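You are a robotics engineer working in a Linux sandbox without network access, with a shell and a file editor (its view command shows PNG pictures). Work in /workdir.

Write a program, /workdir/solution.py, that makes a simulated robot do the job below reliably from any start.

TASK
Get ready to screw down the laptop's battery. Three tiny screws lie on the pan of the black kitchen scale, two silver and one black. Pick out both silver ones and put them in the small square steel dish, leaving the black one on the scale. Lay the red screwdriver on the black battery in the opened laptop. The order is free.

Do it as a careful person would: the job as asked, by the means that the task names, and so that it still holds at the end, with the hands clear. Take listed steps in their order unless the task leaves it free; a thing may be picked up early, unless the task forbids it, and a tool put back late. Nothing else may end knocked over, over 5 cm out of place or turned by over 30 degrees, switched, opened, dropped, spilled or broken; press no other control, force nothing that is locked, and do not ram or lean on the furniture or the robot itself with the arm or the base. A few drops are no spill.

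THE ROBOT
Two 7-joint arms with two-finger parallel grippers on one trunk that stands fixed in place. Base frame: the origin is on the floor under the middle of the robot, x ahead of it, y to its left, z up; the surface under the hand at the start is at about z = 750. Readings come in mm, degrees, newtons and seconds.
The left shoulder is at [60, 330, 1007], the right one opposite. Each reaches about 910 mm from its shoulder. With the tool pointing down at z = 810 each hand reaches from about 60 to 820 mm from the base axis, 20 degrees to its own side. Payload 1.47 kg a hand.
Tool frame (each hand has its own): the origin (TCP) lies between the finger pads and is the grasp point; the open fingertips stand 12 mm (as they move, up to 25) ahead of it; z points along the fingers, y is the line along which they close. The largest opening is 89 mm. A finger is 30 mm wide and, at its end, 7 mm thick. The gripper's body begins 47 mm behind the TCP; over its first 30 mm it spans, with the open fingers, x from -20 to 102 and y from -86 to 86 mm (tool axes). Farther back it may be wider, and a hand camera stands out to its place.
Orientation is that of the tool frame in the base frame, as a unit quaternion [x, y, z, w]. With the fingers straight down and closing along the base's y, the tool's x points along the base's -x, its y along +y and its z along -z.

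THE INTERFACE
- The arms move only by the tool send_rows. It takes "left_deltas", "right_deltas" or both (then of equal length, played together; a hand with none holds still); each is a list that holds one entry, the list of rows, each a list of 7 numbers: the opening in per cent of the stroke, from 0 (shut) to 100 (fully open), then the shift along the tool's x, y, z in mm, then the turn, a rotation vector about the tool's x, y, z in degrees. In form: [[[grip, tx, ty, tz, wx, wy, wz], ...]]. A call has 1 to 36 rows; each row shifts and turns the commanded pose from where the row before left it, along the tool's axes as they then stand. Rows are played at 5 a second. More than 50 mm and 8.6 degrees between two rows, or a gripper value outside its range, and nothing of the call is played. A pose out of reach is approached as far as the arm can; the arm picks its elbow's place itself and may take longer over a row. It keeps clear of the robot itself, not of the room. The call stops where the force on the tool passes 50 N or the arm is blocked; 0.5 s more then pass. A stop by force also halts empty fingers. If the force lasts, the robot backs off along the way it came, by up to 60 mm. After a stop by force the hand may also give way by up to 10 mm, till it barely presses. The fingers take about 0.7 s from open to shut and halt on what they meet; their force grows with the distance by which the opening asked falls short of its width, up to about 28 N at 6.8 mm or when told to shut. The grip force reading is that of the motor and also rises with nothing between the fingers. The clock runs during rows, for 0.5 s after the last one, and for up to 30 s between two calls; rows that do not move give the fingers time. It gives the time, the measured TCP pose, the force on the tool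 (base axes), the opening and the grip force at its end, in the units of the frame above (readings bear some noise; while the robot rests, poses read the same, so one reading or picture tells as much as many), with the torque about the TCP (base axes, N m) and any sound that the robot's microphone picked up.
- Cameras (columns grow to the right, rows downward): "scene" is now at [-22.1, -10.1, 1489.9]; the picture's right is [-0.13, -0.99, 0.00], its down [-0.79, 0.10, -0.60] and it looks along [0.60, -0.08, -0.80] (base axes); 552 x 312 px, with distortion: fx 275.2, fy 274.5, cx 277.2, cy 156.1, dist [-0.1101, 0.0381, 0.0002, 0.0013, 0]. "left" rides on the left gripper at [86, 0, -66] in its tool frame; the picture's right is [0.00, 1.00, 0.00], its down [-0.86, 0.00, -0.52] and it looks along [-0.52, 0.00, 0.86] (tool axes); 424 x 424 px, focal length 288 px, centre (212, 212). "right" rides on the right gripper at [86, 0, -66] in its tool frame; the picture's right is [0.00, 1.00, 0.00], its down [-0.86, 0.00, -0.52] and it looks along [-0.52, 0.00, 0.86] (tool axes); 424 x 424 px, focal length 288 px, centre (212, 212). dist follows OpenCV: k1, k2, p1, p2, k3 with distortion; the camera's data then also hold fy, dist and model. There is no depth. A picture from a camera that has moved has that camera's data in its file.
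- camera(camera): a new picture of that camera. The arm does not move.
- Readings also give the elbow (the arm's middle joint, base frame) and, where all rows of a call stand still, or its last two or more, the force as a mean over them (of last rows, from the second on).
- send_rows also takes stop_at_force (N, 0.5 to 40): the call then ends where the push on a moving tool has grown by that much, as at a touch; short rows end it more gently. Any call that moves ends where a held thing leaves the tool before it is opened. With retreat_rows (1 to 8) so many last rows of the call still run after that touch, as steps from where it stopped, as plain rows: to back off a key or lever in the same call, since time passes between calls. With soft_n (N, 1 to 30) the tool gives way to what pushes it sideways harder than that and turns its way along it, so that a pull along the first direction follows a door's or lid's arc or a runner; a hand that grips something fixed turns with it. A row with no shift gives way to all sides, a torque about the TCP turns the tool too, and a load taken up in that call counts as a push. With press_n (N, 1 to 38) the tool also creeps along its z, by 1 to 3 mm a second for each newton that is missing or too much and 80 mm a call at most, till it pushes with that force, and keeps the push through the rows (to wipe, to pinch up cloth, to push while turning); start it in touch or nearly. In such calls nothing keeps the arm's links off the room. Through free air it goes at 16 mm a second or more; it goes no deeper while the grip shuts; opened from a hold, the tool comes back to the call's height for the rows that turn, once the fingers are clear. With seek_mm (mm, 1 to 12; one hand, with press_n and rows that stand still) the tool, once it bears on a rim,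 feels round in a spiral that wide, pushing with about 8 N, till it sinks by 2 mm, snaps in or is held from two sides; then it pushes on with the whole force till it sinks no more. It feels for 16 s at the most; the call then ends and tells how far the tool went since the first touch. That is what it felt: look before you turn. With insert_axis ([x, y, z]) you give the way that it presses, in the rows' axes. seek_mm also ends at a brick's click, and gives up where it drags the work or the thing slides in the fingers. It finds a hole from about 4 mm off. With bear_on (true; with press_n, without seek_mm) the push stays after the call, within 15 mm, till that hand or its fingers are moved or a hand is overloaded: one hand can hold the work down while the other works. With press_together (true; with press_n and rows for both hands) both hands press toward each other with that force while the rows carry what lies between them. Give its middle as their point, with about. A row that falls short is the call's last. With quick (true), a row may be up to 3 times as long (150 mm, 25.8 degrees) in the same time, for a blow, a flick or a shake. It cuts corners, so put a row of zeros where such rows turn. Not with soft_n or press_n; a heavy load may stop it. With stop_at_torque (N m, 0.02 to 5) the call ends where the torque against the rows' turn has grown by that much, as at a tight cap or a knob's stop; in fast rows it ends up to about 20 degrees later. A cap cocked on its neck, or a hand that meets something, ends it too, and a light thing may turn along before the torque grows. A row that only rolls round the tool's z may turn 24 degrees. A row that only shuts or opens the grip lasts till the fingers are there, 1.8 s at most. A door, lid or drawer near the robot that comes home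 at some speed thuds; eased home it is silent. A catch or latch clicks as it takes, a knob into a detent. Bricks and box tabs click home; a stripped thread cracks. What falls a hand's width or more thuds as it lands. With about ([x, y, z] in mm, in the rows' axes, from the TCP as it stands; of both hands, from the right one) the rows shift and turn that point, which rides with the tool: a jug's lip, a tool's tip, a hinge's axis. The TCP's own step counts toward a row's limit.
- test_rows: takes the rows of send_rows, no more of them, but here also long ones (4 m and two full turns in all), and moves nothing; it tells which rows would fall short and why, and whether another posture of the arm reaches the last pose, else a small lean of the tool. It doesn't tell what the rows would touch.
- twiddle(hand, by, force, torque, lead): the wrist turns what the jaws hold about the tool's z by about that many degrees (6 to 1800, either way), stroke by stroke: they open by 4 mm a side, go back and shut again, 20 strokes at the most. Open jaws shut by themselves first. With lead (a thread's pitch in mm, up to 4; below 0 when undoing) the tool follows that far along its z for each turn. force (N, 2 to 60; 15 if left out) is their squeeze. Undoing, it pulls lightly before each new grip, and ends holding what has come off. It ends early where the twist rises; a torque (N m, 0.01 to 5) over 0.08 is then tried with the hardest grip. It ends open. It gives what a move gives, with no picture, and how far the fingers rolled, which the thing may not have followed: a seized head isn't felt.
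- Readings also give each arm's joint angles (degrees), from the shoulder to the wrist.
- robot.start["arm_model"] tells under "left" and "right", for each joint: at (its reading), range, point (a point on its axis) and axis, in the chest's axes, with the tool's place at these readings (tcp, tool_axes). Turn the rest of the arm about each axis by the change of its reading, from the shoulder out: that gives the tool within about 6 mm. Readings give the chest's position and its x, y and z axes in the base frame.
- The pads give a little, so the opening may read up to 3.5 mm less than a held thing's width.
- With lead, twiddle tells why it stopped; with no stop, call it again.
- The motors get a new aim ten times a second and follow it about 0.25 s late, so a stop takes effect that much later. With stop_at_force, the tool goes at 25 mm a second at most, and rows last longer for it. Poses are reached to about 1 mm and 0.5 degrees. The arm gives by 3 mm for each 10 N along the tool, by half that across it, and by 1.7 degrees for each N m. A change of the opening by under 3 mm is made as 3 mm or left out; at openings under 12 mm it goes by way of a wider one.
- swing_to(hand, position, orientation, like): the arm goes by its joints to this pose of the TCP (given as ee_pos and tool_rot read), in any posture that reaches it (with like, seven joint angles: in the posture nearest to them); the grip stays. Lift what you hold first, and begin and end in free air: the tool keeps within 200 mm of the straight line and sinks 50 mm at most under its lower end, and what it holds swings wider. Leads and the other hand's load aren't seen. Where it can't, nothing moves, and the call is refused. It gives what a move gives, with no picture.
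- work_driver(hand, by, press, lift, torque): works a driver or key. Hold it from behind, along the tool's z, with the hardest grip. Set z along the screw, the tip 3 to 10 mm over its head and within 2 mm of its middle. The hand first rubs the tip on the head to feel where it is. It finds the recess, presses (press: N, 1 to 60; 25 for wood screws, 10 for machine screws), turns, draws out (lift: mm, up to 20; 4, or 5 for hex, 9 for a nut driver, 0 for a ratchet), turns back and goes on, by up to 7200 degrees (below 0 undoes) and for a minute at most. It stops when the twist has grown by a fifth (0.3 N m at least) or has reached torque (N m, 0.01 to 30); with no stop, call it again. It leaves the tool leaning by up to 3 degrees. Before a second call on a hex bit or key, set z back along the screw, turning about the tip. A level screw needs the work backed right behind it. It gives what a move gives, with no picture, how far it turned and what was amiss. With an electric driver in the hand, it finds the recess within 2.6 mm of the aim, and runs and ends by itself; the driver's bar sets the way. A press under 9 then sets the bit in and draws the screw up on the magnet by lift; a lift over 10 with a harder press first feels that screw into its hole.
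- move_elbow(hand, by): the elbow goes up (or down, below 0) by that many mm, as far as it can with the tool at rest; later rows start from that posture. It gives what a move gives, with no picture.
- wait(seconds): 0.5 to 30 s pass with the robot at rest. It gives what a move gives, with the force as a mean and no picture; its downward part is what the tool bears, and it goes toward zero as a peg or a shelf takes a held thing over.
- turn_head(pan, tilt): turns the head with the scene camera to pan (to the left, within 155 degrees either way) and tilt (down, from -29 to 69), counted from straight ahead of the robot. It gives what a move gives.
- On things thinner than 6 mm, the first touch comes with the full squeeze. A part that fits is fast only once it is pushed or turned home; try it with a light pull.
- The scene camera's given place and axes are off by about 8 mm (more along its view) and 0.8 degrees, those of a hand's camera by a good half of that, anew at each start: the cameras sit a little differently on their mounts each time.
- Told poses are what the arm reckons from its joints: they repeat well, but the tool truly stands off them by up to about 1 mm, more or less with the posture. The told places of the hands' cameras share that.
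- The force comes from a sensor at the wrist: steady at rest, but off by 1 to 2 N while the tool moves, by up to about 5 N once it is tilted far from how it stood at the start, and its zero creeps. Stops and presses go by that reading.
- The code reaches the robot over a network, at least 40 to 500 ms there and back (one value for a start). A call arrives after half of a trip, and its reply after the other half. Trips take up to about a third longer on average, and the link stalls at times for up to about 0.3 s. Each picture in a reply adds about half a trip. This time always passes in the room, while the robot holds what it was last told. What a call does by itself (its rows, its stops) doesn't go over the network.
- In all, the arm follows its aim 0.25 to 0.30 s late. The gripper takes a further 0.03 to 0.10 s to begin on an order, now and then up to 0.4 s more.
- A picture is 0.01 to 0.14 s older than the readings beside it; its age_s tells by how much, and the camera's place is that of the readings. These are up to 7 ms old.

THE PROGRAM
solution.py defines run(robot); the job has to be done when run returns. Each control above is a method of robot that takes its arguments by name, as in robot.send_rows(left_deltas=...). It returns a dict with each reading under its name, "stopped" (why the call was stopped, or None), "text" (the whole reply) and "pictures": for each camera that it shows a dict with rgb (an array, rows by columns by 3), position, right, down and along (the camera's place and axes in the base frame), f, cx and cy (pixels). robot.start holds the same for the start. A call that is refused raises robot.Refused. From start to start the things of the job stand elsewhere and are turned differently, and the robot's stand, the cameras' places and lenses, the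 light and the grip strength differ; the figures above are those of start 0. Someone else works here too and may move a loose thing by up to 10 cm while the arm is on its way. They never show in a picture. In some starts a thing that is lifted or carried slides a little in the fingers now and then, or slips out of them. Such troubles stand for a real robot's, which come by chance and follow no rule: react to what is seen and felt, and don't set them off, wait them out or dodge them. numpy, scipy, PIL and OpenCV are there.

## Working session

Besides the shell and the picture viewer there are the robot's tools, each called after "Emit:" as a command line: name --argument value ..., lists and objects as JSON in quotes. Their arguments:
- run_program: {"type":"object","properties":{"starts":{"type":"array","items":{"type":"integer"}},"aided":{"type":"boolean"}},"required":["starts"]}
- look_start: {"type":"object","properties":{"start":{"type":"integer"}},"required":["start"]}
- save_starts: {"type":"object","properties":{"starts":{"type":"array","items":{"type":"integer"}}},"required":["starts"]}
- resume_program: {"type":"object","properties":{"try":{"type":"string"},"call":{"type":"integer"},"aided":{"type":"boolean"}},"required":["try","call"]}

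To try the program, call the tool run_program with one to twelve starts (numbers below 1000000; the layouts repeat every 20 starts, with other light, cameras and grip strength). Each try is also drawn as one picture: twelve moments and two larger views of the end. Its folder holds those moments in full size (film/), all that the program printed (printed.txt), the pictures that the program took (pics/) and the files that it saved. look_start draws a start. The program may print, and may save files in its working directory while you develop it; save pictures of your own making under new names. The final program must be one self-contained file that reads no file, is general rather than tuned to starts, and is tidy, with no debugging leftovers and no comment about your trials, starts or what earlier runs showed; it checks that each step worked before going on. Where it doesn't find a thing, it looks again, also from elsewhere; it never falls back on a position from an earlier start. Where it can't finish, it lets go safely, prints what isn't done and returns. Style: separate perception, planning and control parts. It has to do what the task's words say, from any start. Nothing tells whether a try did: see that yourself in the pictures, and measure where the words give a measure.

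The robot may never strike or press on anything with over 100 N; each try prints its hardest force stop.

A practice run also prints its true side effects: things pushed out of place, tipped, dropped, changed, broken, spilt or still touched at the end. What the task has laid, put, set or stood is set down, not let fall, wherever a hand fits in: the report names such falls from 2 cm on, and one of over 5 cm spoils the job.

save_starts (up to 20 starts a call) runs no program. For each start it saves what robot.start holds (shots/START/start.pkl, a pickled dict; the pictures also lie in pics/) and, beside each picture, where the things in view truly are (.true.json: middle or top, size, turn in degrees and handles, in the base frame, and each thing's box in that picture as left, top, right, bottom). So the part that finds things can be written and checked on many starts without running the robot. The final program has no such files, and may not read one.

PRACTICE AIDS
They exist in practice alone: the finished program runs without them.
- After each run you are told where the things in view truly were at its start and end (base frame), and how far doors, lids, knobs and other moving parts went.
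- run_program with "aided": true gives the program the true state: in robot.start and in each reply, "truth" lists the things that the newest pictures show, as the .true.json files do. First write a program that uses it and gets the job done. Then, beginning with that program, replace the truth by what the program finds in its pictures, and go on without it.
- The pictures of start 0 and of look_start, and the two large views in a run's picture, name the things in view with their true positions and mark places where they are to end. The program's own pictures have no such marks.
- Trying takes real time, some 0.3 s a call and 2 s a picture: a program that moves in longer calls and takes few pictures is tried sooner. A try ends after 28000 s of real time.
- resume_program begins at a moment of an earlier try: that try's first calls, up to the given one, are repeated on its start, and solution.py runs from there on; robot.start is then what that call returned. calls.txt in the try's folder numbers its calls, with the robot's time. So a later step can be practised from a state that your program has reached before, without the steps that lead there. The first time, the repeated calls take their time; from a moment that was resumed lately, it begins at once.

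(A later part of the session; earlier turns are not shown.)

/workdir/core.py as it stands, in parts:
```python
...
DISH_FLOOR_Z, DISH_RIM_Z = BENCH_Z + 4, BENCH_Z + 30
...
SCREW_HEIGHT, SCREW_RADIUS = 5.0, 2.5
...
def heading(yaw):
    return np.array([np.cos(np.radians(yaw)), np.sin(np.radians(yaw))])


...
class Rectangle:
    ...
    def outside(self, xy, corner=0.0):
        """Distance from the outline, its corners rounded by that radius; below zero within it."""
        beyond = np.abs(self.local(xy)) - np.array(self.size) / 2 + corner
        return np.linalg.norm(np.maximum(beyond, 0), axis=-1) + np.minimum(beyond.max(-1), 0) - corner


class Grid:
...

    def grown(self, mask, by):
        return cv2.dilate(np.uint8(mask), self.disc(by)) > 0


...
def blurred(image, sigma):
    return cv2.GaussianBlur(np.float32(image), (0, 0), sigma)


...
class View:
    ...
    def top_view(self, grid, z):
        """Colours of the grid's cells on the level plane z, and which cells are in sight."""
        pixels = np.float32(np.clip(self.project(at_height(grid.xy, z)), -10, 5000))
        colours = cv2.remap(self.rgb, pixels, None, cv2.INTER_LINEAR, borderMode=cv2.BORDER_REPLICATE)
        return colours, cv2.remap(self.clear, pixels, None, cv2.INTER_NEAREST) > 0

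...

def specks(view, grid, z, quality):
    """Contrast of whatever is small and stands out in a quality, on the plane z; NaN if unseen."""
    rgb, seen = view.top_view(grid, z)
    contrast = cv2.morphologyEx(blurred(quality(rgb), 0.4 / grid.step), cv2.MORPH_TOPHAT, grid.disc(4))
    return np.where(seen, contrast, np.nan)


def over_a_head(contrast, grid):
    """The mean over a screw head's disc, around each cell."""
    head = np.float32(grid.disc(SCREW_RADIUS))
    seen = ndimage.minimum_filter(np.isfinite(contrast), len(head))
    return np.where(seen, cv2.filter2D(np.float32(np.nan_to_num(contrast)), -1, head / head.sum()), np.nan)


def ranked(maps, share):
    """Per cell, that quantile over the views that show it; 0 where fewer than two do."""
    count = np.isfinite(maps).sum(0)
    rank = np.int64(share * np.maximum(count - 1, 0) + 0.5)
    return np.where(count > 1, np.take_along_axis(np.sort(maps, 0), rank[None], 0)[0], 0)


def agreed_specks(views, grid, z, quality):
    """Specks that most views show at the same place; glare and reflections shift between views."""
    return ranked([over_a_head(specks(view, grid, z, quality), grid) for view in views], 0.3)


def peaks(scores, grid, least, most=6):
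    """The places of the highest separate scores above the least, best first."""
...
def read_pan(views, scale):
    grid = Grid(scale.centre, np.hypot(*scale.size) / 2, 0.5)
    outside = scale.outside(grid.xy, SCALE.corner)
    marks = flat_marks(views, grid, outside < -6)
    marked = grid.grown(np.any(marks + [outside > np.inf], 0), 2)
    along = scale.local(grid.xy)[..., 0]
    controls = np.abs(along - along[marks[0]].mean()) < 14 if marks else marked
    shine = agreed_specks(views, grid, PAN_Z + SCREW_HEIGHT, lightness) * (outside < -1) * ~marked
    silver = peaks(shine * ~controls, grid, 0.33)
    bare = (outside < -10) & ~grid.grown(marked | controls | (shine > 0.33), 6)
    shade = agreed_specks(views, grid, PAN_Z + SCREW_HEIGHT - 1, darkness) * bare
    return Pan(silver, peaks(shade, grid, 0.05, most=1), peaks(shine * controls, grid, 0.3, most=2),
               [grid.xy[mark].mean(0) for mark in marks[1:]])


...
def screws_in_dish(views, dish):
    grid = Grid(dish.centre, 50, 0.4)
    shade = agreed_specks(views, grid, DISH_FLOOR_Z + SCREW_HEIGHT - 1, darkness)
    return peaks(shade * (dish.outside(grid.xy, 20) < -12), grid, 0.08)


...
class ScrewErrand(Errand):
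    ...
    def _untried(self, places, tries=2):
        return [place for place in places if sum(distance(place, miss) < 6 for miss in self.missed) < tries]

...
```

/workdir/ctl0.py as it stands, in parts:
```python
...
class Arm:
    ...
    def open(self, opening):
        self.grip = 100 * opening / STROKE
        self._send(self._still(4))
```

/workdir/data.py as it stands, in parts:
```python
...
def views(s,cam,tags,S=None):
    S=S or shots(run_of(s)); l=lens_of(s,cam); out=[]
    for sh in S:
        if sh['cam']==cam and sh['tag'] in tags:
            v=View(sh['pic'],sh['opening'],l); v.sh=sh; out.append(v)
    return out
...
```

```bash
        room = finger_clearance(screw + slide * heading(yaw), yaw, SCREW_OPENING, obstacles)
        return min(room, 8) - 0.5 * abs(slide) - abs(turn) / 200

    turn, slide = max(itertools.product(range(-90, 91, 10), (0, -4, 4, -8, 8)), key=merit)
    yaw = easy_yaw(hand, screw) + turn
    return slide * heading(yaw), yaw


def plan_screw_release(hand, dish, screws):
    """Where and at which yaw to set a screw down: square to the dish and off the screws in it."""
    obstacles = [(*screw, SCREW_RADIUS) for screw in screws]
    square = nearest_yaw(hand, dish.centre, dish.yaw, 90)
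    choices = [(dish.centre + side * heading(yaw + 90), yaw)
               for yaw in (square, square + 90, square - 90) for side in (11, -11)]
    return max(choices, key=lambda choice: min(finger_clearance(*choice, SCREW_RELEASE, obstacles), 2))


# ======================================================================================
# Control
# ======================================================================================

class Trouble(Exception):
    """A step that did not go as planned."""


class Arm:
    """An arm with its gripper and hand camera. A pose is the TCP's place, a yaw and a lean."""

    def __init__(self, robot, hand):
        self.robot, self.hand, self.lens = robot, hand, Lens()
        self.opening, self.yaw = STROKE, 0.0
        self._note(robot.start)

    def look(self):
        return View(self.robot.camera(camera=self.hand)["pictures"][self.hand], self.width, self.lens)

    def look_from(self, viewpoints):
        """A view from each viewpoint within reach, beginning at the nearer end of the list."""
        if abs(viewpoints[-1][3] - self.yaw) < abs(viewpoints[0][3] - self.yaw):
            viewpoints = viewpoints[::-1]
        views = []
        for *place, yaw in viewpoints:
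            if self.reaches(place, yaw):
                self.move(place, yaw)
                views.append(self.look())
        if not views:
            raise Trouble("no viewpoint is within reach")
        return views

    def holds(self):
        return self.opening == 0 and self.width > 1.0

    def reaches(self, place, yaw, lean=0.0):
        rows = self._rows_to(np.asarray(place, float), yaw, lean, 100.0, 20.0)
        return "fall short" not in self.robot.test_rows(**{self.hand + "_deltas": [rows]})["text"]

    def move(self, place, yaw=None, lean=0.0, step=40.0, within=3.0):
        """Goes straight to a pose, correcting by the measured one."""
        place, yaw = np.asarray(place, float), self.yaw if yaw is None else yaw
        for _ in range(4):
            self._play(self._rows_to(place, yaw, lean, step, 7.5)[:22] + self._rest(1))
            if self.stopped:
                raise Trouble(self.stopped)
            miss, twist = distance(place, self.place), np.hypot(yaw - self.yaw, lean - self.lean)
            if miss < within and twist < 1.5:
                return
        if miss > 4 or twist > 3:
            raise Trouble("a pose is out of reach")

    def rise_to(self, z):
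        if self.place[2] < z:
            self.move(at_height(self.place[:2], z), lean=self.lean, step=15.0, within=5.0)

    def swing(self, place, yaw):
        """Goes through free air to a pose, taking up the easy posture."""
        try:
            reply = self.robot.swing_to(hand=self.hand, position=[float(v) for v in place],
                                        orientation=tool_rotation(yaw).as_quat().tolist(),
                                        like=[float(v) for v in easy_posture(self.hand, place, yaw)])
        except self.robot.Refused:
            self.move(place, yaw)
        else:
            self.yaw = yaw
            self._note(reply)

    def advance(self, by, step=10.0, **options):
        """Goes along the fingers, or back if below zero."""
        count = int(np.ceil(abs(by) / step))
        self._play([[self._grip(), 0, 0, float(by / count), 0, 0, 0]] * count, **options)

    def feel_down(self, lowest, force):
        """Advances till a touch, or till the TCP is as low as given; tells if it touched."""
        while self.place[2] > lowest + 1.5:
            before = self.place[2]
            self.advance(min(before - lowest, 60.0), step=2.0, stop_at_force=force)
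            if self.stopped or self.place[2] > before - 0.5:
                self.advance(-1.0)
                return True
        return False

    def set_opening(self, opening):
        if opening != self.opening:
            self.opening = opening
            self._play(self._rest(4))

    def _grip(self):
        return 100 * self.opening / STROKE

    def _rest(self, count):
        return [[self._grip(), 0, 0, 0, 0, 0, 0]] * count

    def _rows_to(self, place, yaw, lean, step, turn_step):
        turn = np.hypot(yaw - self.yaw, lean - self.lean)
        count = max(1, int(np.ceil(max(distance(place, self.place) / step, turn / turn_step))))
        rows, rotation = [], self.rotation
        for part in np.arange(1, count + 1) / count:
            following = tool_rotation(self.yaw + part * (yaw - self.yaw), self.lean + part * (lean - self.lean))
            shift = rotation.inv().apply((place - self.place) / count)
            twist = (rotation.inv() * following).as_rotvec(degrees=True)
            rows.append([self._grip(), *shift.tolist(), *twist.tolist()])
            rotation = following
        return rows

    def _play(self, rows, **options):
        self._note(self.robot.send_rows(**{self.hand + "_deltas": [rows]}, **options))

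    def _note(self, reply):
        self.place = np.array(reply[self.hand + "_ee_pos"], float)
        self.rotation = Rotation.from_quat(reply[self.hand + "_tool_rot"])
        self.width = reply[self.hand + "_gripper_width"]
        self.stopped = reply.get("stopped")
        yaw, roll, _ = (self.rotation * tool_rotation(0).inv()).as_euler("ZXY", degrees=True)
        self.yaw += (yaw - self.yaw + 180) % 360 - 180
        self.lean = -roll


# ======================================================================================
# The job
# ======================================================================================

class Errand:
    """One hand's part of the job. Its step looks, acts if need be and tells if all is done."""
    aim = ""
    attempts = 0
    release_opening = STROKE

    def __init__(self, arm):
        self.arm = arm
        self.calibrated = False

    def step(self):
        raise NotImplementedError

    def carry_out(self):
        """Repeats the step till the errand is done; returns None, or why it is not done."""
        problem = "it did not work out in the attempts allowed"
        for _ in range(self.attempts):
            try:
                if self.step():
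                    problem = None
                    break
            except (Trouble, self.arm.robot.Refused) as trouble:
                problem = str(trouble)
                print(f"Trying again to {self.aim}: {problem}")
                self._safely(self._back_off)
        self._safely(self._let_go)
        self._safely(self._rest)
        return problem

    def surveys(self):
        """Yields fresh views of the bench, more each time, once the camera is calibrated."""
        self._clear_bench()
        views = []
        for viewpoints in SURVEYS[self.arm.hand]:
            self.arm.swing(at_height(viewpoints[0][:2], SAFE_Z), viewpoints[0][3])
            views += self.arm.look_from(viewpoints)
            self.calibrated = self.calibrated or calibrate(views)
            if self.calibrated:
                yield views

    def search(self, *shapes):
        for views in self.surveys():
            found = [find_shape(views, shape, WORKSPACE_MIDDLE, WORKSPACE_REACH) for shape in shapes]
            if all(found):
                return found
        raise Trouble("cannot find the " + " and the ".join(shape.name for shape in shapes))

    def require_hold(self):
        if not self.arm.holds():
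            raise Trouble("nothing is in the fingers")

    def _back_off(self):
        if self.arm.place[2] < CARRY_Z + 20:
            self.arm.advance(self.arm.place[2] - CARRY_Z - 20)
        if not self.arm.holds():
            self.arm.set_opening(STROKE)

    def _let_go(self):
        if self.arm.holds():
            self.arm.feel_down(BENCH_Z + 20, 3.0)
            self.arm.set_opening(self.release_opening)

    def _clear_bench(self):
        """Draws the hand up and in towards its shoulder, where it has room to swing."""
        arm = self.arm
        self._back_off()
        if arm.place[2] < SAFE_Z - 30:
            inwards = SHOULDERS[arm.hand] + 480 * heading(bearing(arm.hand, arm.place))
            arm.move(at_height(inwards, SAFE_Z), within=10.0)

    def _rest(self):
        self._clear_bench()
        self.arm.swing(*RESTS[self.arm.hand])

    def _safely(self, action):
        try:
            action()
        except (Trouble, self.arm.robot.Refused) as trouble:
            print(f"The {self.arm.hand} hand was held up: {trouble}")


class DriverErrand(Errand):
    aim = "lay the red screwdriver on the battery"
    attempts = 8
    release_opening = HANDLE_OPENING

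    def step(self):
        if self.arm.holds():
            battery, = self.search(BATTERY)
        else:
            battery, handle = self._survey()
            if lies_on_battery(handle, battery):
                return True
            self._pick(handle, handle_height(handle, battery))
        self._lay(battery)
        return False

    def _survey(self):
        for views in self.surveys():
            battery = find_shape(views, BATTERY, WORKSPACE_MIDDLE, WORKSPACE_REACH)
            handle = battery and find_handle(views, battery.centre, 300, BATTERY_Z)
            handle = handle and find_handle(views, handle.centre, 30, handle_height(handle, battery))
            if handle:
                return battery, handle
        raise Trouble("cannot find the battery and the screwdriver")

    def _pose_over(self, axis_point, yaw, lean, gap):
        """The TCP's place with the fingers that far short of holding a handle at this point."""
        return axis_point - (HANDLE_DEPTH + gap) * tool_rotation(yaw, lean).apply([0, 0, 1])

    def _least_lean(self, axis_point, yaw, gaps):
        """The hand leans about the handle's axis where it cannot reach so far upright."""
        farther = axis_point + at_height(8 * heading(bearing(self.arm.hand, axis_point)), 0)
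        for lean in (0, 10, -10, 20, -20, 28, -28):
            if all(self.arm.reaches(self._pose_over(farther, yaw, lean, gap), yaw, lean) for gap in gaps):
                return lean
        raise Trouble("the place is out of reach")

    def _pick(self, handle, z):
        arm = self.arm
        yaw = nearest_yaw(arm.hand, handle.centre, handle.yaw, 180)
        lean = self._least_lean(at_height(handle.centre, z), yaw, (0, 80))
        arm.move(self._pose_over(at_height(handle.centre, z), yaw, lean, 80), yaw, lean)
        seen = find_handle([arm.look()], handle.centre, 30, z)
        if not seen or distance(seen.centre, handle.centre) > 20:
            raise Trouble("the screwdriver is not where it was")
        yaw = nearest_yaw(arm.hand, seen.centre, seen.yaw, 180)
        grip_point = at_height(seen.centre, z)
        arm.set_opening(HANDLE_OPENING)
        arm.move(self._pose_over(grip_point, yaw, lean, 34), yaw, lean, step=20.0, within=1.0)
        if not handle_is_under(arm.look(), seen, z):
            raise Trouble("the screwdriver is not under the fingers")
        grip_z = self._pose_over(grip_point, yaw, lean, 0)[2]
        arm.feel_down(grip_z - 0.5, 3.0)
        if arm.place[2] > grip_z + 8:
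            raise Trouble("the fingers met something above the screwdriver")
        arm.set_opening(0.0)
        if abs(arm.width - 2 * HANDLE_RADIUS) > 5:
            arm.set_opening(HANDLE_OPENING)
            raise Trouble("the fingers did not close on the handle")
        arm.rise_to(BATTERY_Z + HANDLE_RADIUS + HANDLE_DEPTH + 18)
        self.require_hold()

    def _lay(self, battery):
        arm = self.arm
        yaw = nearest_yaw(arm.hand, battery.centre, battery.yaw, 180)
        across = heading(yaw + 90)
        nearer = battery.centre - 8 * across * np.sign(across @ heading(bearing(arm.hand, battery.centre)))
        point = at_height(nearer, BATTERY_Z + HANDLE_RADIUS)
        lean = self._least_lean(point, yaw, (-5, 50))
        arm.move(self._pose_over(point, yaw, lean, 18), yaw, lean, step=20.0)
        self.require_hold()
        if not battery_is_under(arm.look(), battery):
            raise Trouble("the battery is not where it was")
        if not arm.feel_down(self._pose_over(point, yaw, lean, -8)[2], 3.0):
            raise Trouble("the screwdriver did not touch the battery")
        arm.set_opening(HANDLE_OPENING)
        arm.advance(-50.0)


class ScrewErrand(Errand):
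    aim = "put both silver screws in the dish"
    attempts = 14
    release_opening = SCREW_RELEASE

    def __init__(self, arm):
        super().__init__(arm)
        self.scale = self.dish = None
        self.in_dish = []
        self.missed = []
        self.last_held_at = None

    def step(self):
        if self.scale is None or self.dish is None:
            scale, self.dish = self.search(SCALE, DISH)
            self.scale = scale
        if not self.arm.holds():
            self._look_in_dish()
            pan = self._look_at_pan()
            if len(self.in_dish) >= 2 and not self._untried(pan.silver):
                if not pan.black:
                    print("The black screw could not be made out on the scale.")
                return True
            self._pick(*self._choose_screw(pan))
        try:
            self._put_in_dish()
        except Trouble:
            self.last_held_at = self.arm.place[:2]
            raise
        return False

    def _views_of(self, shape, place, z, count, beyond=0.0):
        """The shape and views from all round it, centred anew if it is not at that place."""
        for _ in range(3):
            views = self.arm.look_from(viewpoints_around(self.arm.hand, place, z, count, beyond))
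            found = find_shape(views, shape, place, 130)
            if found and distance(found.centre, place) < 12:
                return found, views
            place = (found or self.search(shape)[0]).centre
        raise Trouble(f"the {shape.name} is not where it was")

    def _look_in_dish(self):
        self.arm.set_opening(STROKE)
        self.dish, views = self._views_of(DISH, self.dish.centre, DISH_RIM_Z + 55, 3, beyond=45)
        self.in_dish = screws_in_dish(views, self.dish)

    def _look_at_pan(self):
        self.scale, views = self._views_of(SCALE, self.scale.centre, PAN_Z + 112, 4)
        return read_pan(views, self.scale)

    def _untried(self, places, tries=2):
        return [place for place in places if sum(distance(place, miss) < 6 for miss in self.missed) < tries]

    def _choose_screw(self, pan):
        """A silver screw's place, the height it lies on, and the obstacles for the fingers."""
        obstacles = [(*button, BUTTON_RADIUS) for button in pan.buttons]
        obstacles += [(*screw, SCREW_RADIUS) for screw in pan.black]
        for screw in self._untried(pan.silver):
            others = [(*other, SCREW_RADIUS) for other in pan.silver if other is not screw]
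            return screw, PAN_Z, obstacles + others
        for screw in self._untried(self._dropped_screws()):
            walls = outline_points(self.scale) + outline_points(self.dish)
            return screw, BENCH_Z, [(*point, 2.0) for point in walls]
        for lettering in pan.lettering:
            views = self.arm.look_from(viewpoints_around(self.arm.hand, lettering, PAN_Z + 50, 5))
            for screw in self._untried(heads_over_lettering(views, lettering), tries=1):
                return screw, PAN_Z, obstacles
        raise Trouble("cannot find a silver screw")

    def _dropped_screws(self):
        if self.last_held_at is None:
            return []
        for offset in [np.zeros(2)] + [110 * heading(yaw) for yaw in (0, 90, 180, 270)]:
            place = self.last_held_at + offset
            views = self.arm.look_from(viewpoints_around(self.arm.hand, place, BENCH_Z + 100, 4))
            screws = self._untried(screws_on_bench(views, place, self.scale, self.dish))
            if screws:
                return screws
        return []

    def _pick(self, screw, floor, obstacles):
        arm = self.arm
        offset, yaw = plan_screw_grasp(arm.hand, screw, obstacles)
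        touch_z = floor + tip_length(SCREW_OPENING)
        arm.move(at_height(screw + offset, CARRY_Z + 10), yaw)
        arm.set_opening(SCREW_OPENING)
        arm.move(at_height(screw + offset, touch_z + 13), yaw, step=15.0, within=1.5)
        seen = screw_in_view(arm.look(), screw, floor + SCREW_HEIGHT)
        self.missed.append(screw)
        if seen is None:
            raise Trouble("the screw is not under the fingers")
        if distance(seen, screw) > 2:
            arm.move(at_height(seen + offset, touch_z + 13), yaw, within=1.0)
        if not arm.feel_down(touch_z - 6, 2.0) or arm.place[2] > touch_z + 4.5:
            raise Trouble("the fingers did not come down beside the screw")
        arm.set_opening(0.0)
        self.require_hold()
        self.missed.pop()

    def _put_in_dish(self):
        arm = self.arm
        arm.rise_to(CARRY_Z)
        self.require_hold()
        for _ in range(3):
            spot, yaw = plan_screw_release(arm.hand, self.dish, self.in_dish)
            arm.move(at_height(self.dish.centre + 35 * heading(yaw), CARRY_Z), yaw, step=25.0)
            self.require_hold()
            seen = find_shape([arm.look()], DISH, self.dish.centre, 60)
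            if seen and distance(seen.centre, self.dish.centre) < 4:
                break
            self.dish = seen or self._views_of(DISH, self.dish.centre, DISH_RIM_Z + 90, 3)[0]
        else:
            raise Trouble("the dish is not where it was")
        arm.move(at_height(spot, CARRY_Z), yaw, step=15.0, within=1.5)
        under = fit_shape([arm.look()], DISH, self.dish.centre, 20)
        if under.score < 0.4 or distance(under.centre, self.dish.centre) > 10:
            raise Trouble("the dish is not under the fingers")
        touch_z = DISH_FLOOR_Z + tip_length(0)
        touched = arm.feel_down(touch_z - 6, 2.0)
        self.require_hold()
        if not touched or arm.place[2] > touch_z + 10:
            raise Trouble("the fingers did not come down on the dish's floor")
        arm.set_opening(SCREW_RELEASE)
        arm.advance(-55.0, step=15.0)


def run(robot):
    driver, screws = DriverErrand(Arm(robot, "left")), ScrewErrand(Arm(robot, "right"))
    problems = {errand.aim: errand.carry_out() for errand in (driver, screws)}
    for aim, problem in problems.items():
        print(f"Not done: {aim} ({problem})" if problem else f"Done: {aim}")
E
cat > data.py <<'E'
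import pickle,glob,numpy as np,os
from lg import sheet
from core import *
def run_of(s): return glob.glob(f'/workdir/runs/00[56]_start{s}')[0]
def shots(run):
    L=pickle.load(open(run+'/log.pkl','rb')); out=[]; width={}
    for i,e in enumerate(L):
        r=e['reply']
        if e['call']=='test_rows': continue
        for h in('left','right'):
            if h+'_gripper_width' in r: width[h]=r[h+'_gripper_width']
        for c,p in r.get('pictures',{}).items():
            out.append(dict(i=i,tag=e['tag'],cam=c,pic=p,opening=width.get(c),truth=r.get('truth',[]),lens=e.get('lens')))
    return out
def thing(sh,name):
    t=[t for t in sh['truth'] if t['name']==name]
    return t[0] if t else None
_L=pickle.load(open('/workdir/lenses.pkl','rb'))
def lens_of(s,cam):
    l=Lens(); l.gains,l.mount=_L[s,cam]; return l
def views(s,cam,tags,S=None):
    S=S or shots(run_of(s)); l=lens_of(s,cam); out=[]
    for sh in S:
        if sh['cam']==cam and sh['tag'] in tags:
            v=View(sh['pic'],sh['opening'],l); v.sh=sh; out.append(v)
    return out
def true_screws(V):
    out=[]
    for v in V:
        for t in v.sh['truth']:
            if t['name'] in('battery screw','odd black screw') and t['centre'][2]>768.5 and all(np.linalg.norm(np.array(t['centre'])-c)>2 for _,c in out):
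                out.append((t['name'],np.array(t['centre'])))
    return out
E
cat > t_pan.py <<'E'
from data import *
import core,time
np.set_printoptions(precision=0,suppress=True,linewidth=200)
pk=core.peaks; LOG=[]
def spy(scores,grid,least,most=6):
    P=pk(scores,grid,0.0,3); LOG.append([round(float(scores[tuple(np.round((p-grid.xy[0,0])/grid.step).astype(int))]),2) for p in P]); return pk(scores,grid,least,most)
core.peaks=spy
for s in range(20):
    S=shots(run_of(s)); V=views(s,'right',['ring'],S); sc=np.array(thing(V[0].sh,'kitchen scale')['centre'])[:2]; T=true_screws(V); LOG.clear(); t=time.time()
    scale=find_shape(V,SCALE,sc,100); pan=read_pan(V,scale)
    err=lambda p,n: round(min(distance(p,c[:2]) for m,c in T if m==n),1)
    o=f"{s} S{[float(err(p,'battery screw')) for p in pan.silver]} {LOG[0]} B{[float(err(p,'odd black screw')) for p in pan.black]} {LOG[1]} btn {[p-sc for p in pan.buttons]} let {[p-sc for p in pan.lettering]}".replace('array','')
    D=views(s,'right',['dish_check'],S)
    if D and s>=10:
        d=find_shape(D,DISH,thing(D[0].sh,'steel screw dish')['centre'],50); n=screws_in_dish(D,d); o+=f' dish {d.score:.2f} {len(n)} {LOG[-1]}'
    print(o,round(time.time()-t,1))
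E
python t_pan.py
```

```text
0 S[0.7, 0.5, 150.2] [0.74, 0.74, 0.34] B[0.7] [0.15, 0.08, 0.08] btn [([-82., -54.]), ([-89., -54.])] let [([90.,  1.])] 0.8
1 S[1.0] [0.67, 0.29, 0.23] B[0.7] [0.14, 0.07, 0.06] btn [([-81., -54.]), ([-88., -54.])] let [([92., -0.])] 0.7
2 S[0.7, 1.8] [0.84, 0.66, 0.29] B[1.6] [0.19, 0.08, 0.07] btn [([-82., -54.]), ([-89., -54.])] let [([89.,  2.])] 0.7
3 S[1.1, 1.0] [0.77, 0.68, 0.29] B[0.5] [0.2, 0.08, 0.07] btn [([-82., -54.]), ([-90., -53.])] let [([89.,  1.])] 0.7
4 S[1.1, 0.5] [0.72, 0.7, 0.29] B[1.8] [0.14, 0.06, 0.06] btn [([-82., -56.]), ([-89., -54.])] let [([89.,  1.])] 0.7
5 S[1.6, 145.6, 147.7] [0.78, 0.35, 0.33] B[2.1] [0.15, 0.07, 0.06] btn [([-80., -55.]), ([-88., -54.])] let [([91.,  1.])] 0.7
6 S[0.7] [0.95, 0.29, 0.29] B[1.8] [0.15, 0.08, 0.07] btn [([-82., -56.]), ([-89., -54.])] let [([90.,  1.])] 0.8
7 S[0.7, 0.5] [0.72, 0.72, 0.3] B[0.7] [0.16, 0.08, 0.07] btn [([-82., -55.]), ([-89., -54.])] let [([90.,  1.])] 0.7
8 S[1.0, 0.7] [0.92, 0.84, 0.27] B[0.5] [0.13, 0.1, 0.07] btn [([-82., -55.]), ([-89., -54.])] let [([89.,  0.])] 0.7
9 S[0.0, 0.7] [0.83, 0.71, 0.32] B[0.5] [0.16, 0.08, 0.08] btn [([-82., -55.]), ([-89., -54.])] let [([90.,  1.])] 0.8
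10 S[0.5, 1.0] [0.84, 0.75, 0.27] B[1.8] [0.21, 0.07, 0.06] btn [([-84., -54.])] let [([90., -0.])] dish 0.95 2 [0.22, 0.21, 0.05] 0.8
11 S[2.2, 2.5] [0.84, 0.37, 0.31] B[2.0] [0.12, 0.04, 0.04] btn [([-82., -52.]), ([-89., -53.])] let [([90.,  3.])] dish 0.87 2 [0.18, 0.17, 0.06] 0.9
12 S[0.5, 1.0] [0.92, 0.8, 0.23] B[1.4] [0.11, 0.05, 0.05] btn [([-82., -56.]), ([-89., -54.])] let [([90.,  0.])] dish 0.91 2 [0.28, 0.2, 0.05] 0.9
13 S[1.0, 1.0] [0.76, 0.66, 0.27] B[0.7] [0.16, 0.06, 0.06] btn [([-81., -56.]), ([-88., -54.])] let [([90., -0.])] dish 0.95 2 [0.26, 0.19, 0.06] 0.9
14 S[0.7, 0.5] [0.77, 0.74, 0.29] B[2.2] [0.16, 0.08, 0.07] btn [([-82., -56.]), ([-88., -54.])] let [([90.,  0.])] dish 0.74 4 [0.34, 0.22, 0.11] 0.9
15 S[0.7, 0.7, 58.2, 61.6] [0.96, 0.7, 0.36] B[0.7] [0.17, 0.06, 0.06] btn [([-82., -54.]), ([-89., -53.])] let [([90.,  1.])] dish 0.93 2 [0.21, 0.18, 0.05] 0.9
16 S[0.5, 1.4] [0.8, 0.77, 0.29] B[1.4] [0.16, 0.09, 0.09] btn [([-82., -56.]), ([-89., -54.])] let [([89.,  0.])] dish 0.95 2 [0.42, 0.4, 0.07] 1.0
17 S[2.5, 2.5, 85.5] [0.74, 0.7, 0.36] B[1.8] [0.2, 0.08, 0.08] btn [([-83., -54.]), ([-90., -52.])] let [([89.,  3.])] dish 0.93 2 [0.31, 0.28, 0.05] 0.9
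18 S[1.1, 1.1] [0.91, 0.74, 0.31] B[1.6] [0.14, 0.08, 0.07] btn [([-81., -54.]), ([-88., -54.])] let [([92., -0.])] 0.8
19 S[1.4, 1.0] [0.82, 0.76, 0.24] B[2.5] [0.1, 0.08, 0.07] btn [([-82., -54.]), ([-90., -54.])] let [([89.,  1.])] dish 0.93 2 [0.21, 0.14, 0.05] 0.9
```

```bash
cd /workdir; python - <<'E'
s=open('core.py').read()
old=s[s.index('def specks('):s.index('def over_a_head')]
new='''def specks(view, grid, z, quality):
    """Contrast of what stands out in a quality and is short every way, on the plane z; NaN if unseen."""
    rgb, seen = view.top_view(grid, z)
    image = blurred(quality(rgb), 0.4 / grid.step)
    long_things = [cv2.morphologyEx(image, cv2.MORPH_OPEN, grid.line(12, yaw)) for yaw in range(0, 180, 15)]
    return np.where(seen, image - np.max(long_things, 0), np.nan)


'''
s=s.replace(old,new)
s=s.replace('''    def grown(self''','''    def line(self, length, yaw):
        half = round(length / 2 / self.step)
        cells = np.int64(np.round(np.outer(np.arange(-half, half + 1), heading(yaw)))) + half
        line = np.zeros((2 * half + 1, 2 * half + 1), np.uint8)
        line[tuple(cells.T)] = 1
        return line

    def grown(self''')
open('core.py','w').write(s)
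E
sed -i 's/ btn {\[p-sc for p in pan.buttons\]} let {\[p-sc for p in pan.lettering\]}/ btn {len(pan.buttons)} {LOG[2]} let {len(pan.lettering)}/' t_pan.py; python t_pan.py
```

```text
0 S[0.5, 0.5] [0.7, 0.69, 0.07] B[1.5] [0.08, 0.01, 0.01] btn 1 [0.43, 0.22, 0.07] let 1 1.0
1 S[1.0] [0.63, 0.11, 0.08] B[0.7] [0.08, 0.01, 0.01] btn 1 [0.54, 0.22, 0.05] let 1 0.9
2 S[1.1, 1.8] [0.72, 0.56, 0.09] B[2.1] [0.1, 0.02, 0.02] btn 1 [0.54, 0.22, 0.06] let 1 1.0
3 S[1.1, 1.0] [0.69, 0.61, 0.13] B[0.7] [0.13, 0.02, 0.01] btn 1 [0.54, 0.26, 0.05] let 1 0.8
4 S[1.1, 0.5] [0.66, 0.63, 0.12] B[0.7] [0.05, 0.02, 0.02] btn 1 [0.49, 0.25, 0.05] let 1 0.9
5 S[1.6] [0.72, 0.06, 0.05] B[1.6] [0.06, 0.02, 0.02] btn 1 [0.57, 0.22, 0.08] let 1 0.9
6 S[0.7] [0.44, 0.07, 0.07] B[1.0] [0.05, 0.02, 0.02] btn 1 [0.57, 0.25, 0.04] let 1 1.0
7 S[0.5, 0.5] [0.68, 0.63, 0.12] B[1.1] [0.06, 0.02, 0.02] btn 1 [0.52, 0.21, 0.07] let 1 1.1
8 S[1.0, 0.7] [0.87, 0.79, 0.12] B[0.5] [0.09, 0.01, 0.01] btn 2 [0.52, 0.32, 0.04] let 1 0.9
9 S[0.0, 0.7] [0.71, 0.66, 0.1] B[1.1] [0.07, 0.02, 0.02] btn 1 [0.51, 0.24, 0.09] let 1 1.0
10 S[0.5, 1.0] [0.73, 0.72, 0.12] B[1.0] [0.07, 0.01, 0.01] btn 1 [0.43, 0.15, 0.05] let 1 dish 0.95 2 [0.2, 0.18, 0.04] 1.1
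11 S[2.2] [0.84, 0.11, 0.08] B[2.1] [0.07, 0.01, 0.01] btn 1 [0.53, 0.25, 0.02] let 1 dish 0.87 2 [0.17, 0.1, 0.02] 1.1
12 S[0.7, 1.0] [0.86, 0.75, 0.1] B[0.7] [0.06, 0.01, 0.01] btn 1 [0.55, 0.29, 0.05] let 1 dish 0.91 2 [0.15, 0.15, 0.01] 1.1
13 S[1.0, 0.5] [0.72, 0.54, 0.11] B[0.7] [0.08, 0.02, 0.02] btn 1 [0.57, 0.27, 0.04] let 1 dish 0.95 2 [0.24, 0.1, 0.03] 1.1
14 S[0.7, 0.7] [0.58, 0.46, 0.09] B[1.0] [0.07, 0.01, 0.01] btn 1 [0.54, 0.29, 0.06] let 1 dish 0.74 2 [0.34, 0.15, 0.04] 1.1
15 S[0.7, 0.7] [0.9, 0.67, 0.11] B[1.1] [0.1, 0.01, 0.01] btn 1 [0.54, 0.2, 0.05] let 1 dish 0.93 2 [0.19, 0.14, 0.04] 1.2
16 S[1.4, 0.5] [0.71, 0.69, 0.11] B[1.0] [0.08, 0.03, 0.03] btn 1 [0.51, 0.2, 0.04] let 1 dish 0.95 2 [0.39, 0.38, 0.01] 1.2
17 S[2.5, 2.5] [0.63, 0.51, 0.11] B[2.5] [0.08, 0.02, 0.02] btn 1 [0.55, 0.21, 0.09] let 1 dish 0.93 2 [0.28, 0.27, 0.01] 1.1
18 S[1.6, 1.8] [0.84, 0.54, 0.11] B[1.6] [0.08, 0.02, 0.02] btn 1 [0.49, 0.14, 0.07] let 1 1.0
19 S[1.4, 0.5] [0.82, 0.7, 0.09] B[] [0.05, 0.02, 0.02] btn 2 [0.57, 0.31, 0.04] let 1 dish 0.93 1 [0.16, 0.07, 0.02] 1.1
```

```bash
cd /workdir; python - <<'E'
s=open('core.py').read()
s=s.replace('''def agreed_specks(views, grid, z, quality):
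    """Specks that most views show at the same place; glare and reflections shift between views."""
    return ranked([over_a_head(specks(view, grid, z, quality), grid) for view in views], 0.3)
''','''def agreed_specks(views, grid, z, *qualities):
    """Specks that most views show at the same place; glare and reflections shift between views."""
    contrasts = [sum(specks(view, grid, z, quality) for quality in qualities) for view in views]
    return ranked([over_a_head(contrast, grid) for contrast in contrasts], 0.3)
''')
s=s.replace("peaks(shine * ~controls, grid, 0.33)","peaks(shine * ~controls, grid, 0.28)").replace("(shine > 0.33), 6)","(shine > 0.28), 6)").replace("peaks(shade, grid, 0.05, most=1), peaks(shine * controls, grid, 0.3, most=2)","peaks(shade, grid, 0.03, most=1), peaks(shine * controls, grid, 0.2, most=2)")
s=s.replace('''    shade = agreed_specks(views, grid, DISH_FLOOR_Z + SCREW_HEIGHT - 1, darkness)
    return peaks(shade * (dish.outside(grid.xy, 20) < -12), grid, 0.08)''','''    contrast = agreed_specks(views, grid, DISH_FLOOR_Z + SCREW_HEIGHT - 1, darkness, lightness)
    return peaks(contrast * (dish.outside(grid.xy, 20) < -12), grid, 0.08)''')
s=s.replace("        self.missed = []\n","        self.missed = []\n        self.lifted = 0\n").replace("        self.missed.pop()\n","        self.missed.pop()\n        self.lifted += 1\n")
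s=s.replace("if len(self.in_dish) >= 2 and not self._untried(pan.silver):","if min(self.lifted, len(self.in_dish)) >= 2 and not self._untried(pan.silver):")
open('core.py','w').write(s)
E
python t_pan.py | grep dish | sed 's/.*dish/dish/'
cat > wrap.py <<'E'


# ---- development wrapper ----
import pickle as _pickle
_lenses = []
_Lens = Lens
def Lens():
    _lenses.append(_Lens()); return _lenses[-1]
class _Logged:
    def __init__(self, robot):
        self._r = robot; self.start = robot.start; self.Refused = robot.Refused
        self.log = [dict(call='start', args={}, reply=robot.start, tag='start')]; self.tag = ''
    def __getattr__(self, name):
        def call(**k):
            import inspect
            where = '<'.join(f.function for f in inspect.stack(0)[1:9] if f.function not in ('run', 'exec', '_play', 'carry_out', '<dictcomp>', '<module>', '<genexpr>', 'step'))
            try: r = getattr(self._r, name)(**k)
            except self.Refused as e:
                self.log.append(dict(call='test_rows', args=k, reply=dict(text='REFUSED ' + name + ' ' + str(e)), tag=where)); raise
            self.log.append(dict(call=name, args=k, reply=r, tag=where, lens={h: (l.gains, l.mount.copy()) for h, l in zip(('left', 'right'), _lenses)}))
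            return r
        return call
_run = run
def run(robot):
    robot = _Logged(robot)
    try: _run(robot)
    finally: _pickle.dump(robot.log, open('log.pkl', 'wb'))
E
cat core.py wrap.py > solution.py
```

```text
dish 0.95 2 [0.2, 0.2, 0.04] 1.1
dish 0.87 2 [0.17, 0.1, 0.04] 1.0
dish 0.91 2 [0.16, 0.15, 0.02] 1.1
dish 0.95 2 [0.25, 0.15, 0.03] 1.1
dish 0.74 2 [0.34, 0.15, 0.04] 1.0
dish 0.93 2 [0.2, 0.17, 0.06] 1.1
dish 0.95 2 [0.39, 0.38, 0.05] 1.1
dish 0.93 2 [0.28, 0.27, 0.04] 1.1
dish 0.93 2 [0.16, 0.08, 0.05] 0.9
```

Emit:
run_program --starts '[25,38]'

```text
start 25: the program ran to its end; ended at 253 s after 181 calls; force stops 0; side effects: none; picture: runs/007_start25/film.png
truly, at the start (base frame, mm): steel screw dish middle [420.0, -386.0, 765.0], turned -163.0 degrees; red precision screwdriver middle [625.0, 124.0, 762.0], turned -94.0 degrees; fitted laptop battery middle [705.0, 19.0, 764.0], turned -94.0 degrees; laptop bottom cover middle [660.0, -457.0, 752.0], turned -95.0 degrees; red screwdriver's swivel cap middle [620.0, 49.0, 762.0], turned to -0.0 degrees (shut 0.0, open 360.0); kitchen scale middle [430.0, -50.0, 759.0], turned -90.0 degrees; bit holder cover middle [809.0, -377.0, 794.0], turned -90.0 degrees; screwdriver bit holder middle [830.0, -313.0, 777.0], turned -90.0 degrees; orange screwdriver middle [728.0, -170.0, 758.0], turned -7.0 degrees; cleaning toothbrush middle [779.0, -211.0, 758.0], turned 20.0 degrees; loose rubber foot middle [766.0, -194.0, 753.0], turned 10.0 degrees; kitchen scale tare button middle [344.0, -105.0, 769.0], slid to -0.0 (shut 0.0, open 2.0); orange screwdriver's swivel cap middle [791.0, -178.0, 761.0], turned to 0.0 degrees (shut 0.0, open 360.0); laptop screen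 middle [757.0, 30.0, 754.0], turned to -0.0 degrees (shut 0.0, open 130.0); top tower drawer middle [853.0, 272.0, 970.0], slid to 0.0 (shut 0.0, open 105.0); compartment screw box middle [700.0, 301.0, 767.0], turned -76.0 degrees
truly, at the end (base frame, mm): steel screw dish middle [362.0, -465.0, 765.0], turned -160.0 degrees; red precision screwdriver middle [699.0, 42.0, 777.0], turned -94.0 degrees; fitted laptop battery middle [705.0, 19.0, 764.0], turned -94.0 degrees; screw box lid middle [665.0, 445.0, 855.0], turned to 125.6 degrees (shut 0.0, open 185.0); kitchen scale tare button middle [344.0, -105.0, 769.0], slid to -0.0 (shut 0.0, open 2.0); kitchen scale middle [430.0, -50.0, 759.0], turned -90.0 degrees; laptop bottom cover middle [660.0, -457.0, 752.0], turned -95.0 degrees; compartment screw box middle [700.0, 301.0, 767.0], turned -76.0 degrees; dark-wired power jack middle [724.0, 373.0, 756.0], turned 14.0 degrees
truly, parts that move: red screwdriver's swivel cap turns from 0 (shut) to 360 (open) degrees: -0 at the start, -0 to -0 on the way, -0 at the end; kitchen scale tare button slides from 0 (shut) to 2 (open) mm: -0 at the start, -0 to -0 on the way, -0 at the end; orange screwdriver's swivel cap turns from 0 (shut) to 360 (open) degrees: 0 at the start, 0 to 0 on the way, 0 at the end; laptop screen turns from 0 (shut) to 130 (open) degrees: -0 at the start, -0 to -0 on the way, -0 at the end; top tower drawer slides from 0 (shut) to 105 (open) mm: 0 at the start, 0 to 0 on the way, 0 at the end; fourth tower drawer slides from 0 (shut) to 105 (open) mm: 0 at the start, 0 to 0 on the way, 0 at the end; middle tower drawer slides from 0 (shut) to 105 (open) mm: 0 at the start, 0 to 0 on the way, 0 at the end; screw box lid turns from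 0 (shut) to 185 (open) degrees: 125.6 at the start, 125.6 to 125.6 on the way, 125.6 at the end
Done: lay the red screwdriver on the battery
Done: put both silver screws in the dish

start 38: the program ran to its end; ended at 252 s after 160 calls; force stops 0; side effects: none; picture: runs/007_start38/film.png
truly, at the start (base frame, mm): steel screw dish middle [553.0, -276.0, 765.0], turned -77.0 degrees; red precision screwdriver middle [725.0, 174.0, 762.0], turned -94.0 degrees; fitted laptop battery middle [805.0, 69.0, 764.0], turned -94.0 degrees; kitchen scale tare button middle [444.0, -55.0, 769.0], slid to -0.0 (shut 0.0, open 2.0); kitchen scale middle [530.0, 0.0, 759.0], turned -90.0 degrees; laptop bottom cover middle [759.0, -407.0, 752.0], turned -95.0 degrees; red screwdriver's swivel cap middle [720.0, 99.0, 762.0], turned to -0.0 degrees (shut 0.0, open 360.0)
truly, at the end (base frame, mm): steel screw dish middle [553.0, -276.0, 765.0], turned -77.0 degrees; red precision screwdriver middle [800.0, 84.0, 777.0], turned -94.0 degrees; fitted laptop battery middle [805.0, 69.0, 764.0], turned -94.0 degrees; kitchen scale tare button middle [444.0, -55.0, 769.0], slid to -0.0 (shut 0.0, open 2.0); screw box lid middle [765.0, 495.0, 855.0], turned to 125.6 degrees (shut 0.0, open 185.0)
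truly, parts that move: kitchen scale tare button slides from 0 (shut) to 2 (open) mm: -0 at the start, -0 to -0 on the way, -0 at the end; red screwdriver's swivel cap turns from 0 (shut) to 360 (open) degrees: -0 at the start, -0 to -0 on the way, -0 at the end; laptop screen turns from 0 (shut) to 130 (open) degrees: -0 at the start, -0 to -0 on the way, -0 at the end; screw box lid turns from 0 (shut) to 185 (open) degrees: 125.6 at the start, 125.6 to 125.6 on the way, 125.6 at the end; top tower drawer slides from 0 (shut) to 105 (open) mm: 0 at the start, 0 to 0 on the way, 0 at the end; fourth tower drawer slides from 0 (shut) to 105 (open) mm: 0 at the start, 0 to 0 on the way, 0 at the end; left laptop fan turns from 0 (shut) to 360 (open) degrees: 0 at the start, 0 to 0 on the way, 0 at the end; middle tower drawer slides from 0 (shut) to 105 (open) mm: 0 at the start, 0 to 0 on the way, 0 at the end
Done: lay the red screwdriver on the battery
Done: put both silver screws in the dish
```

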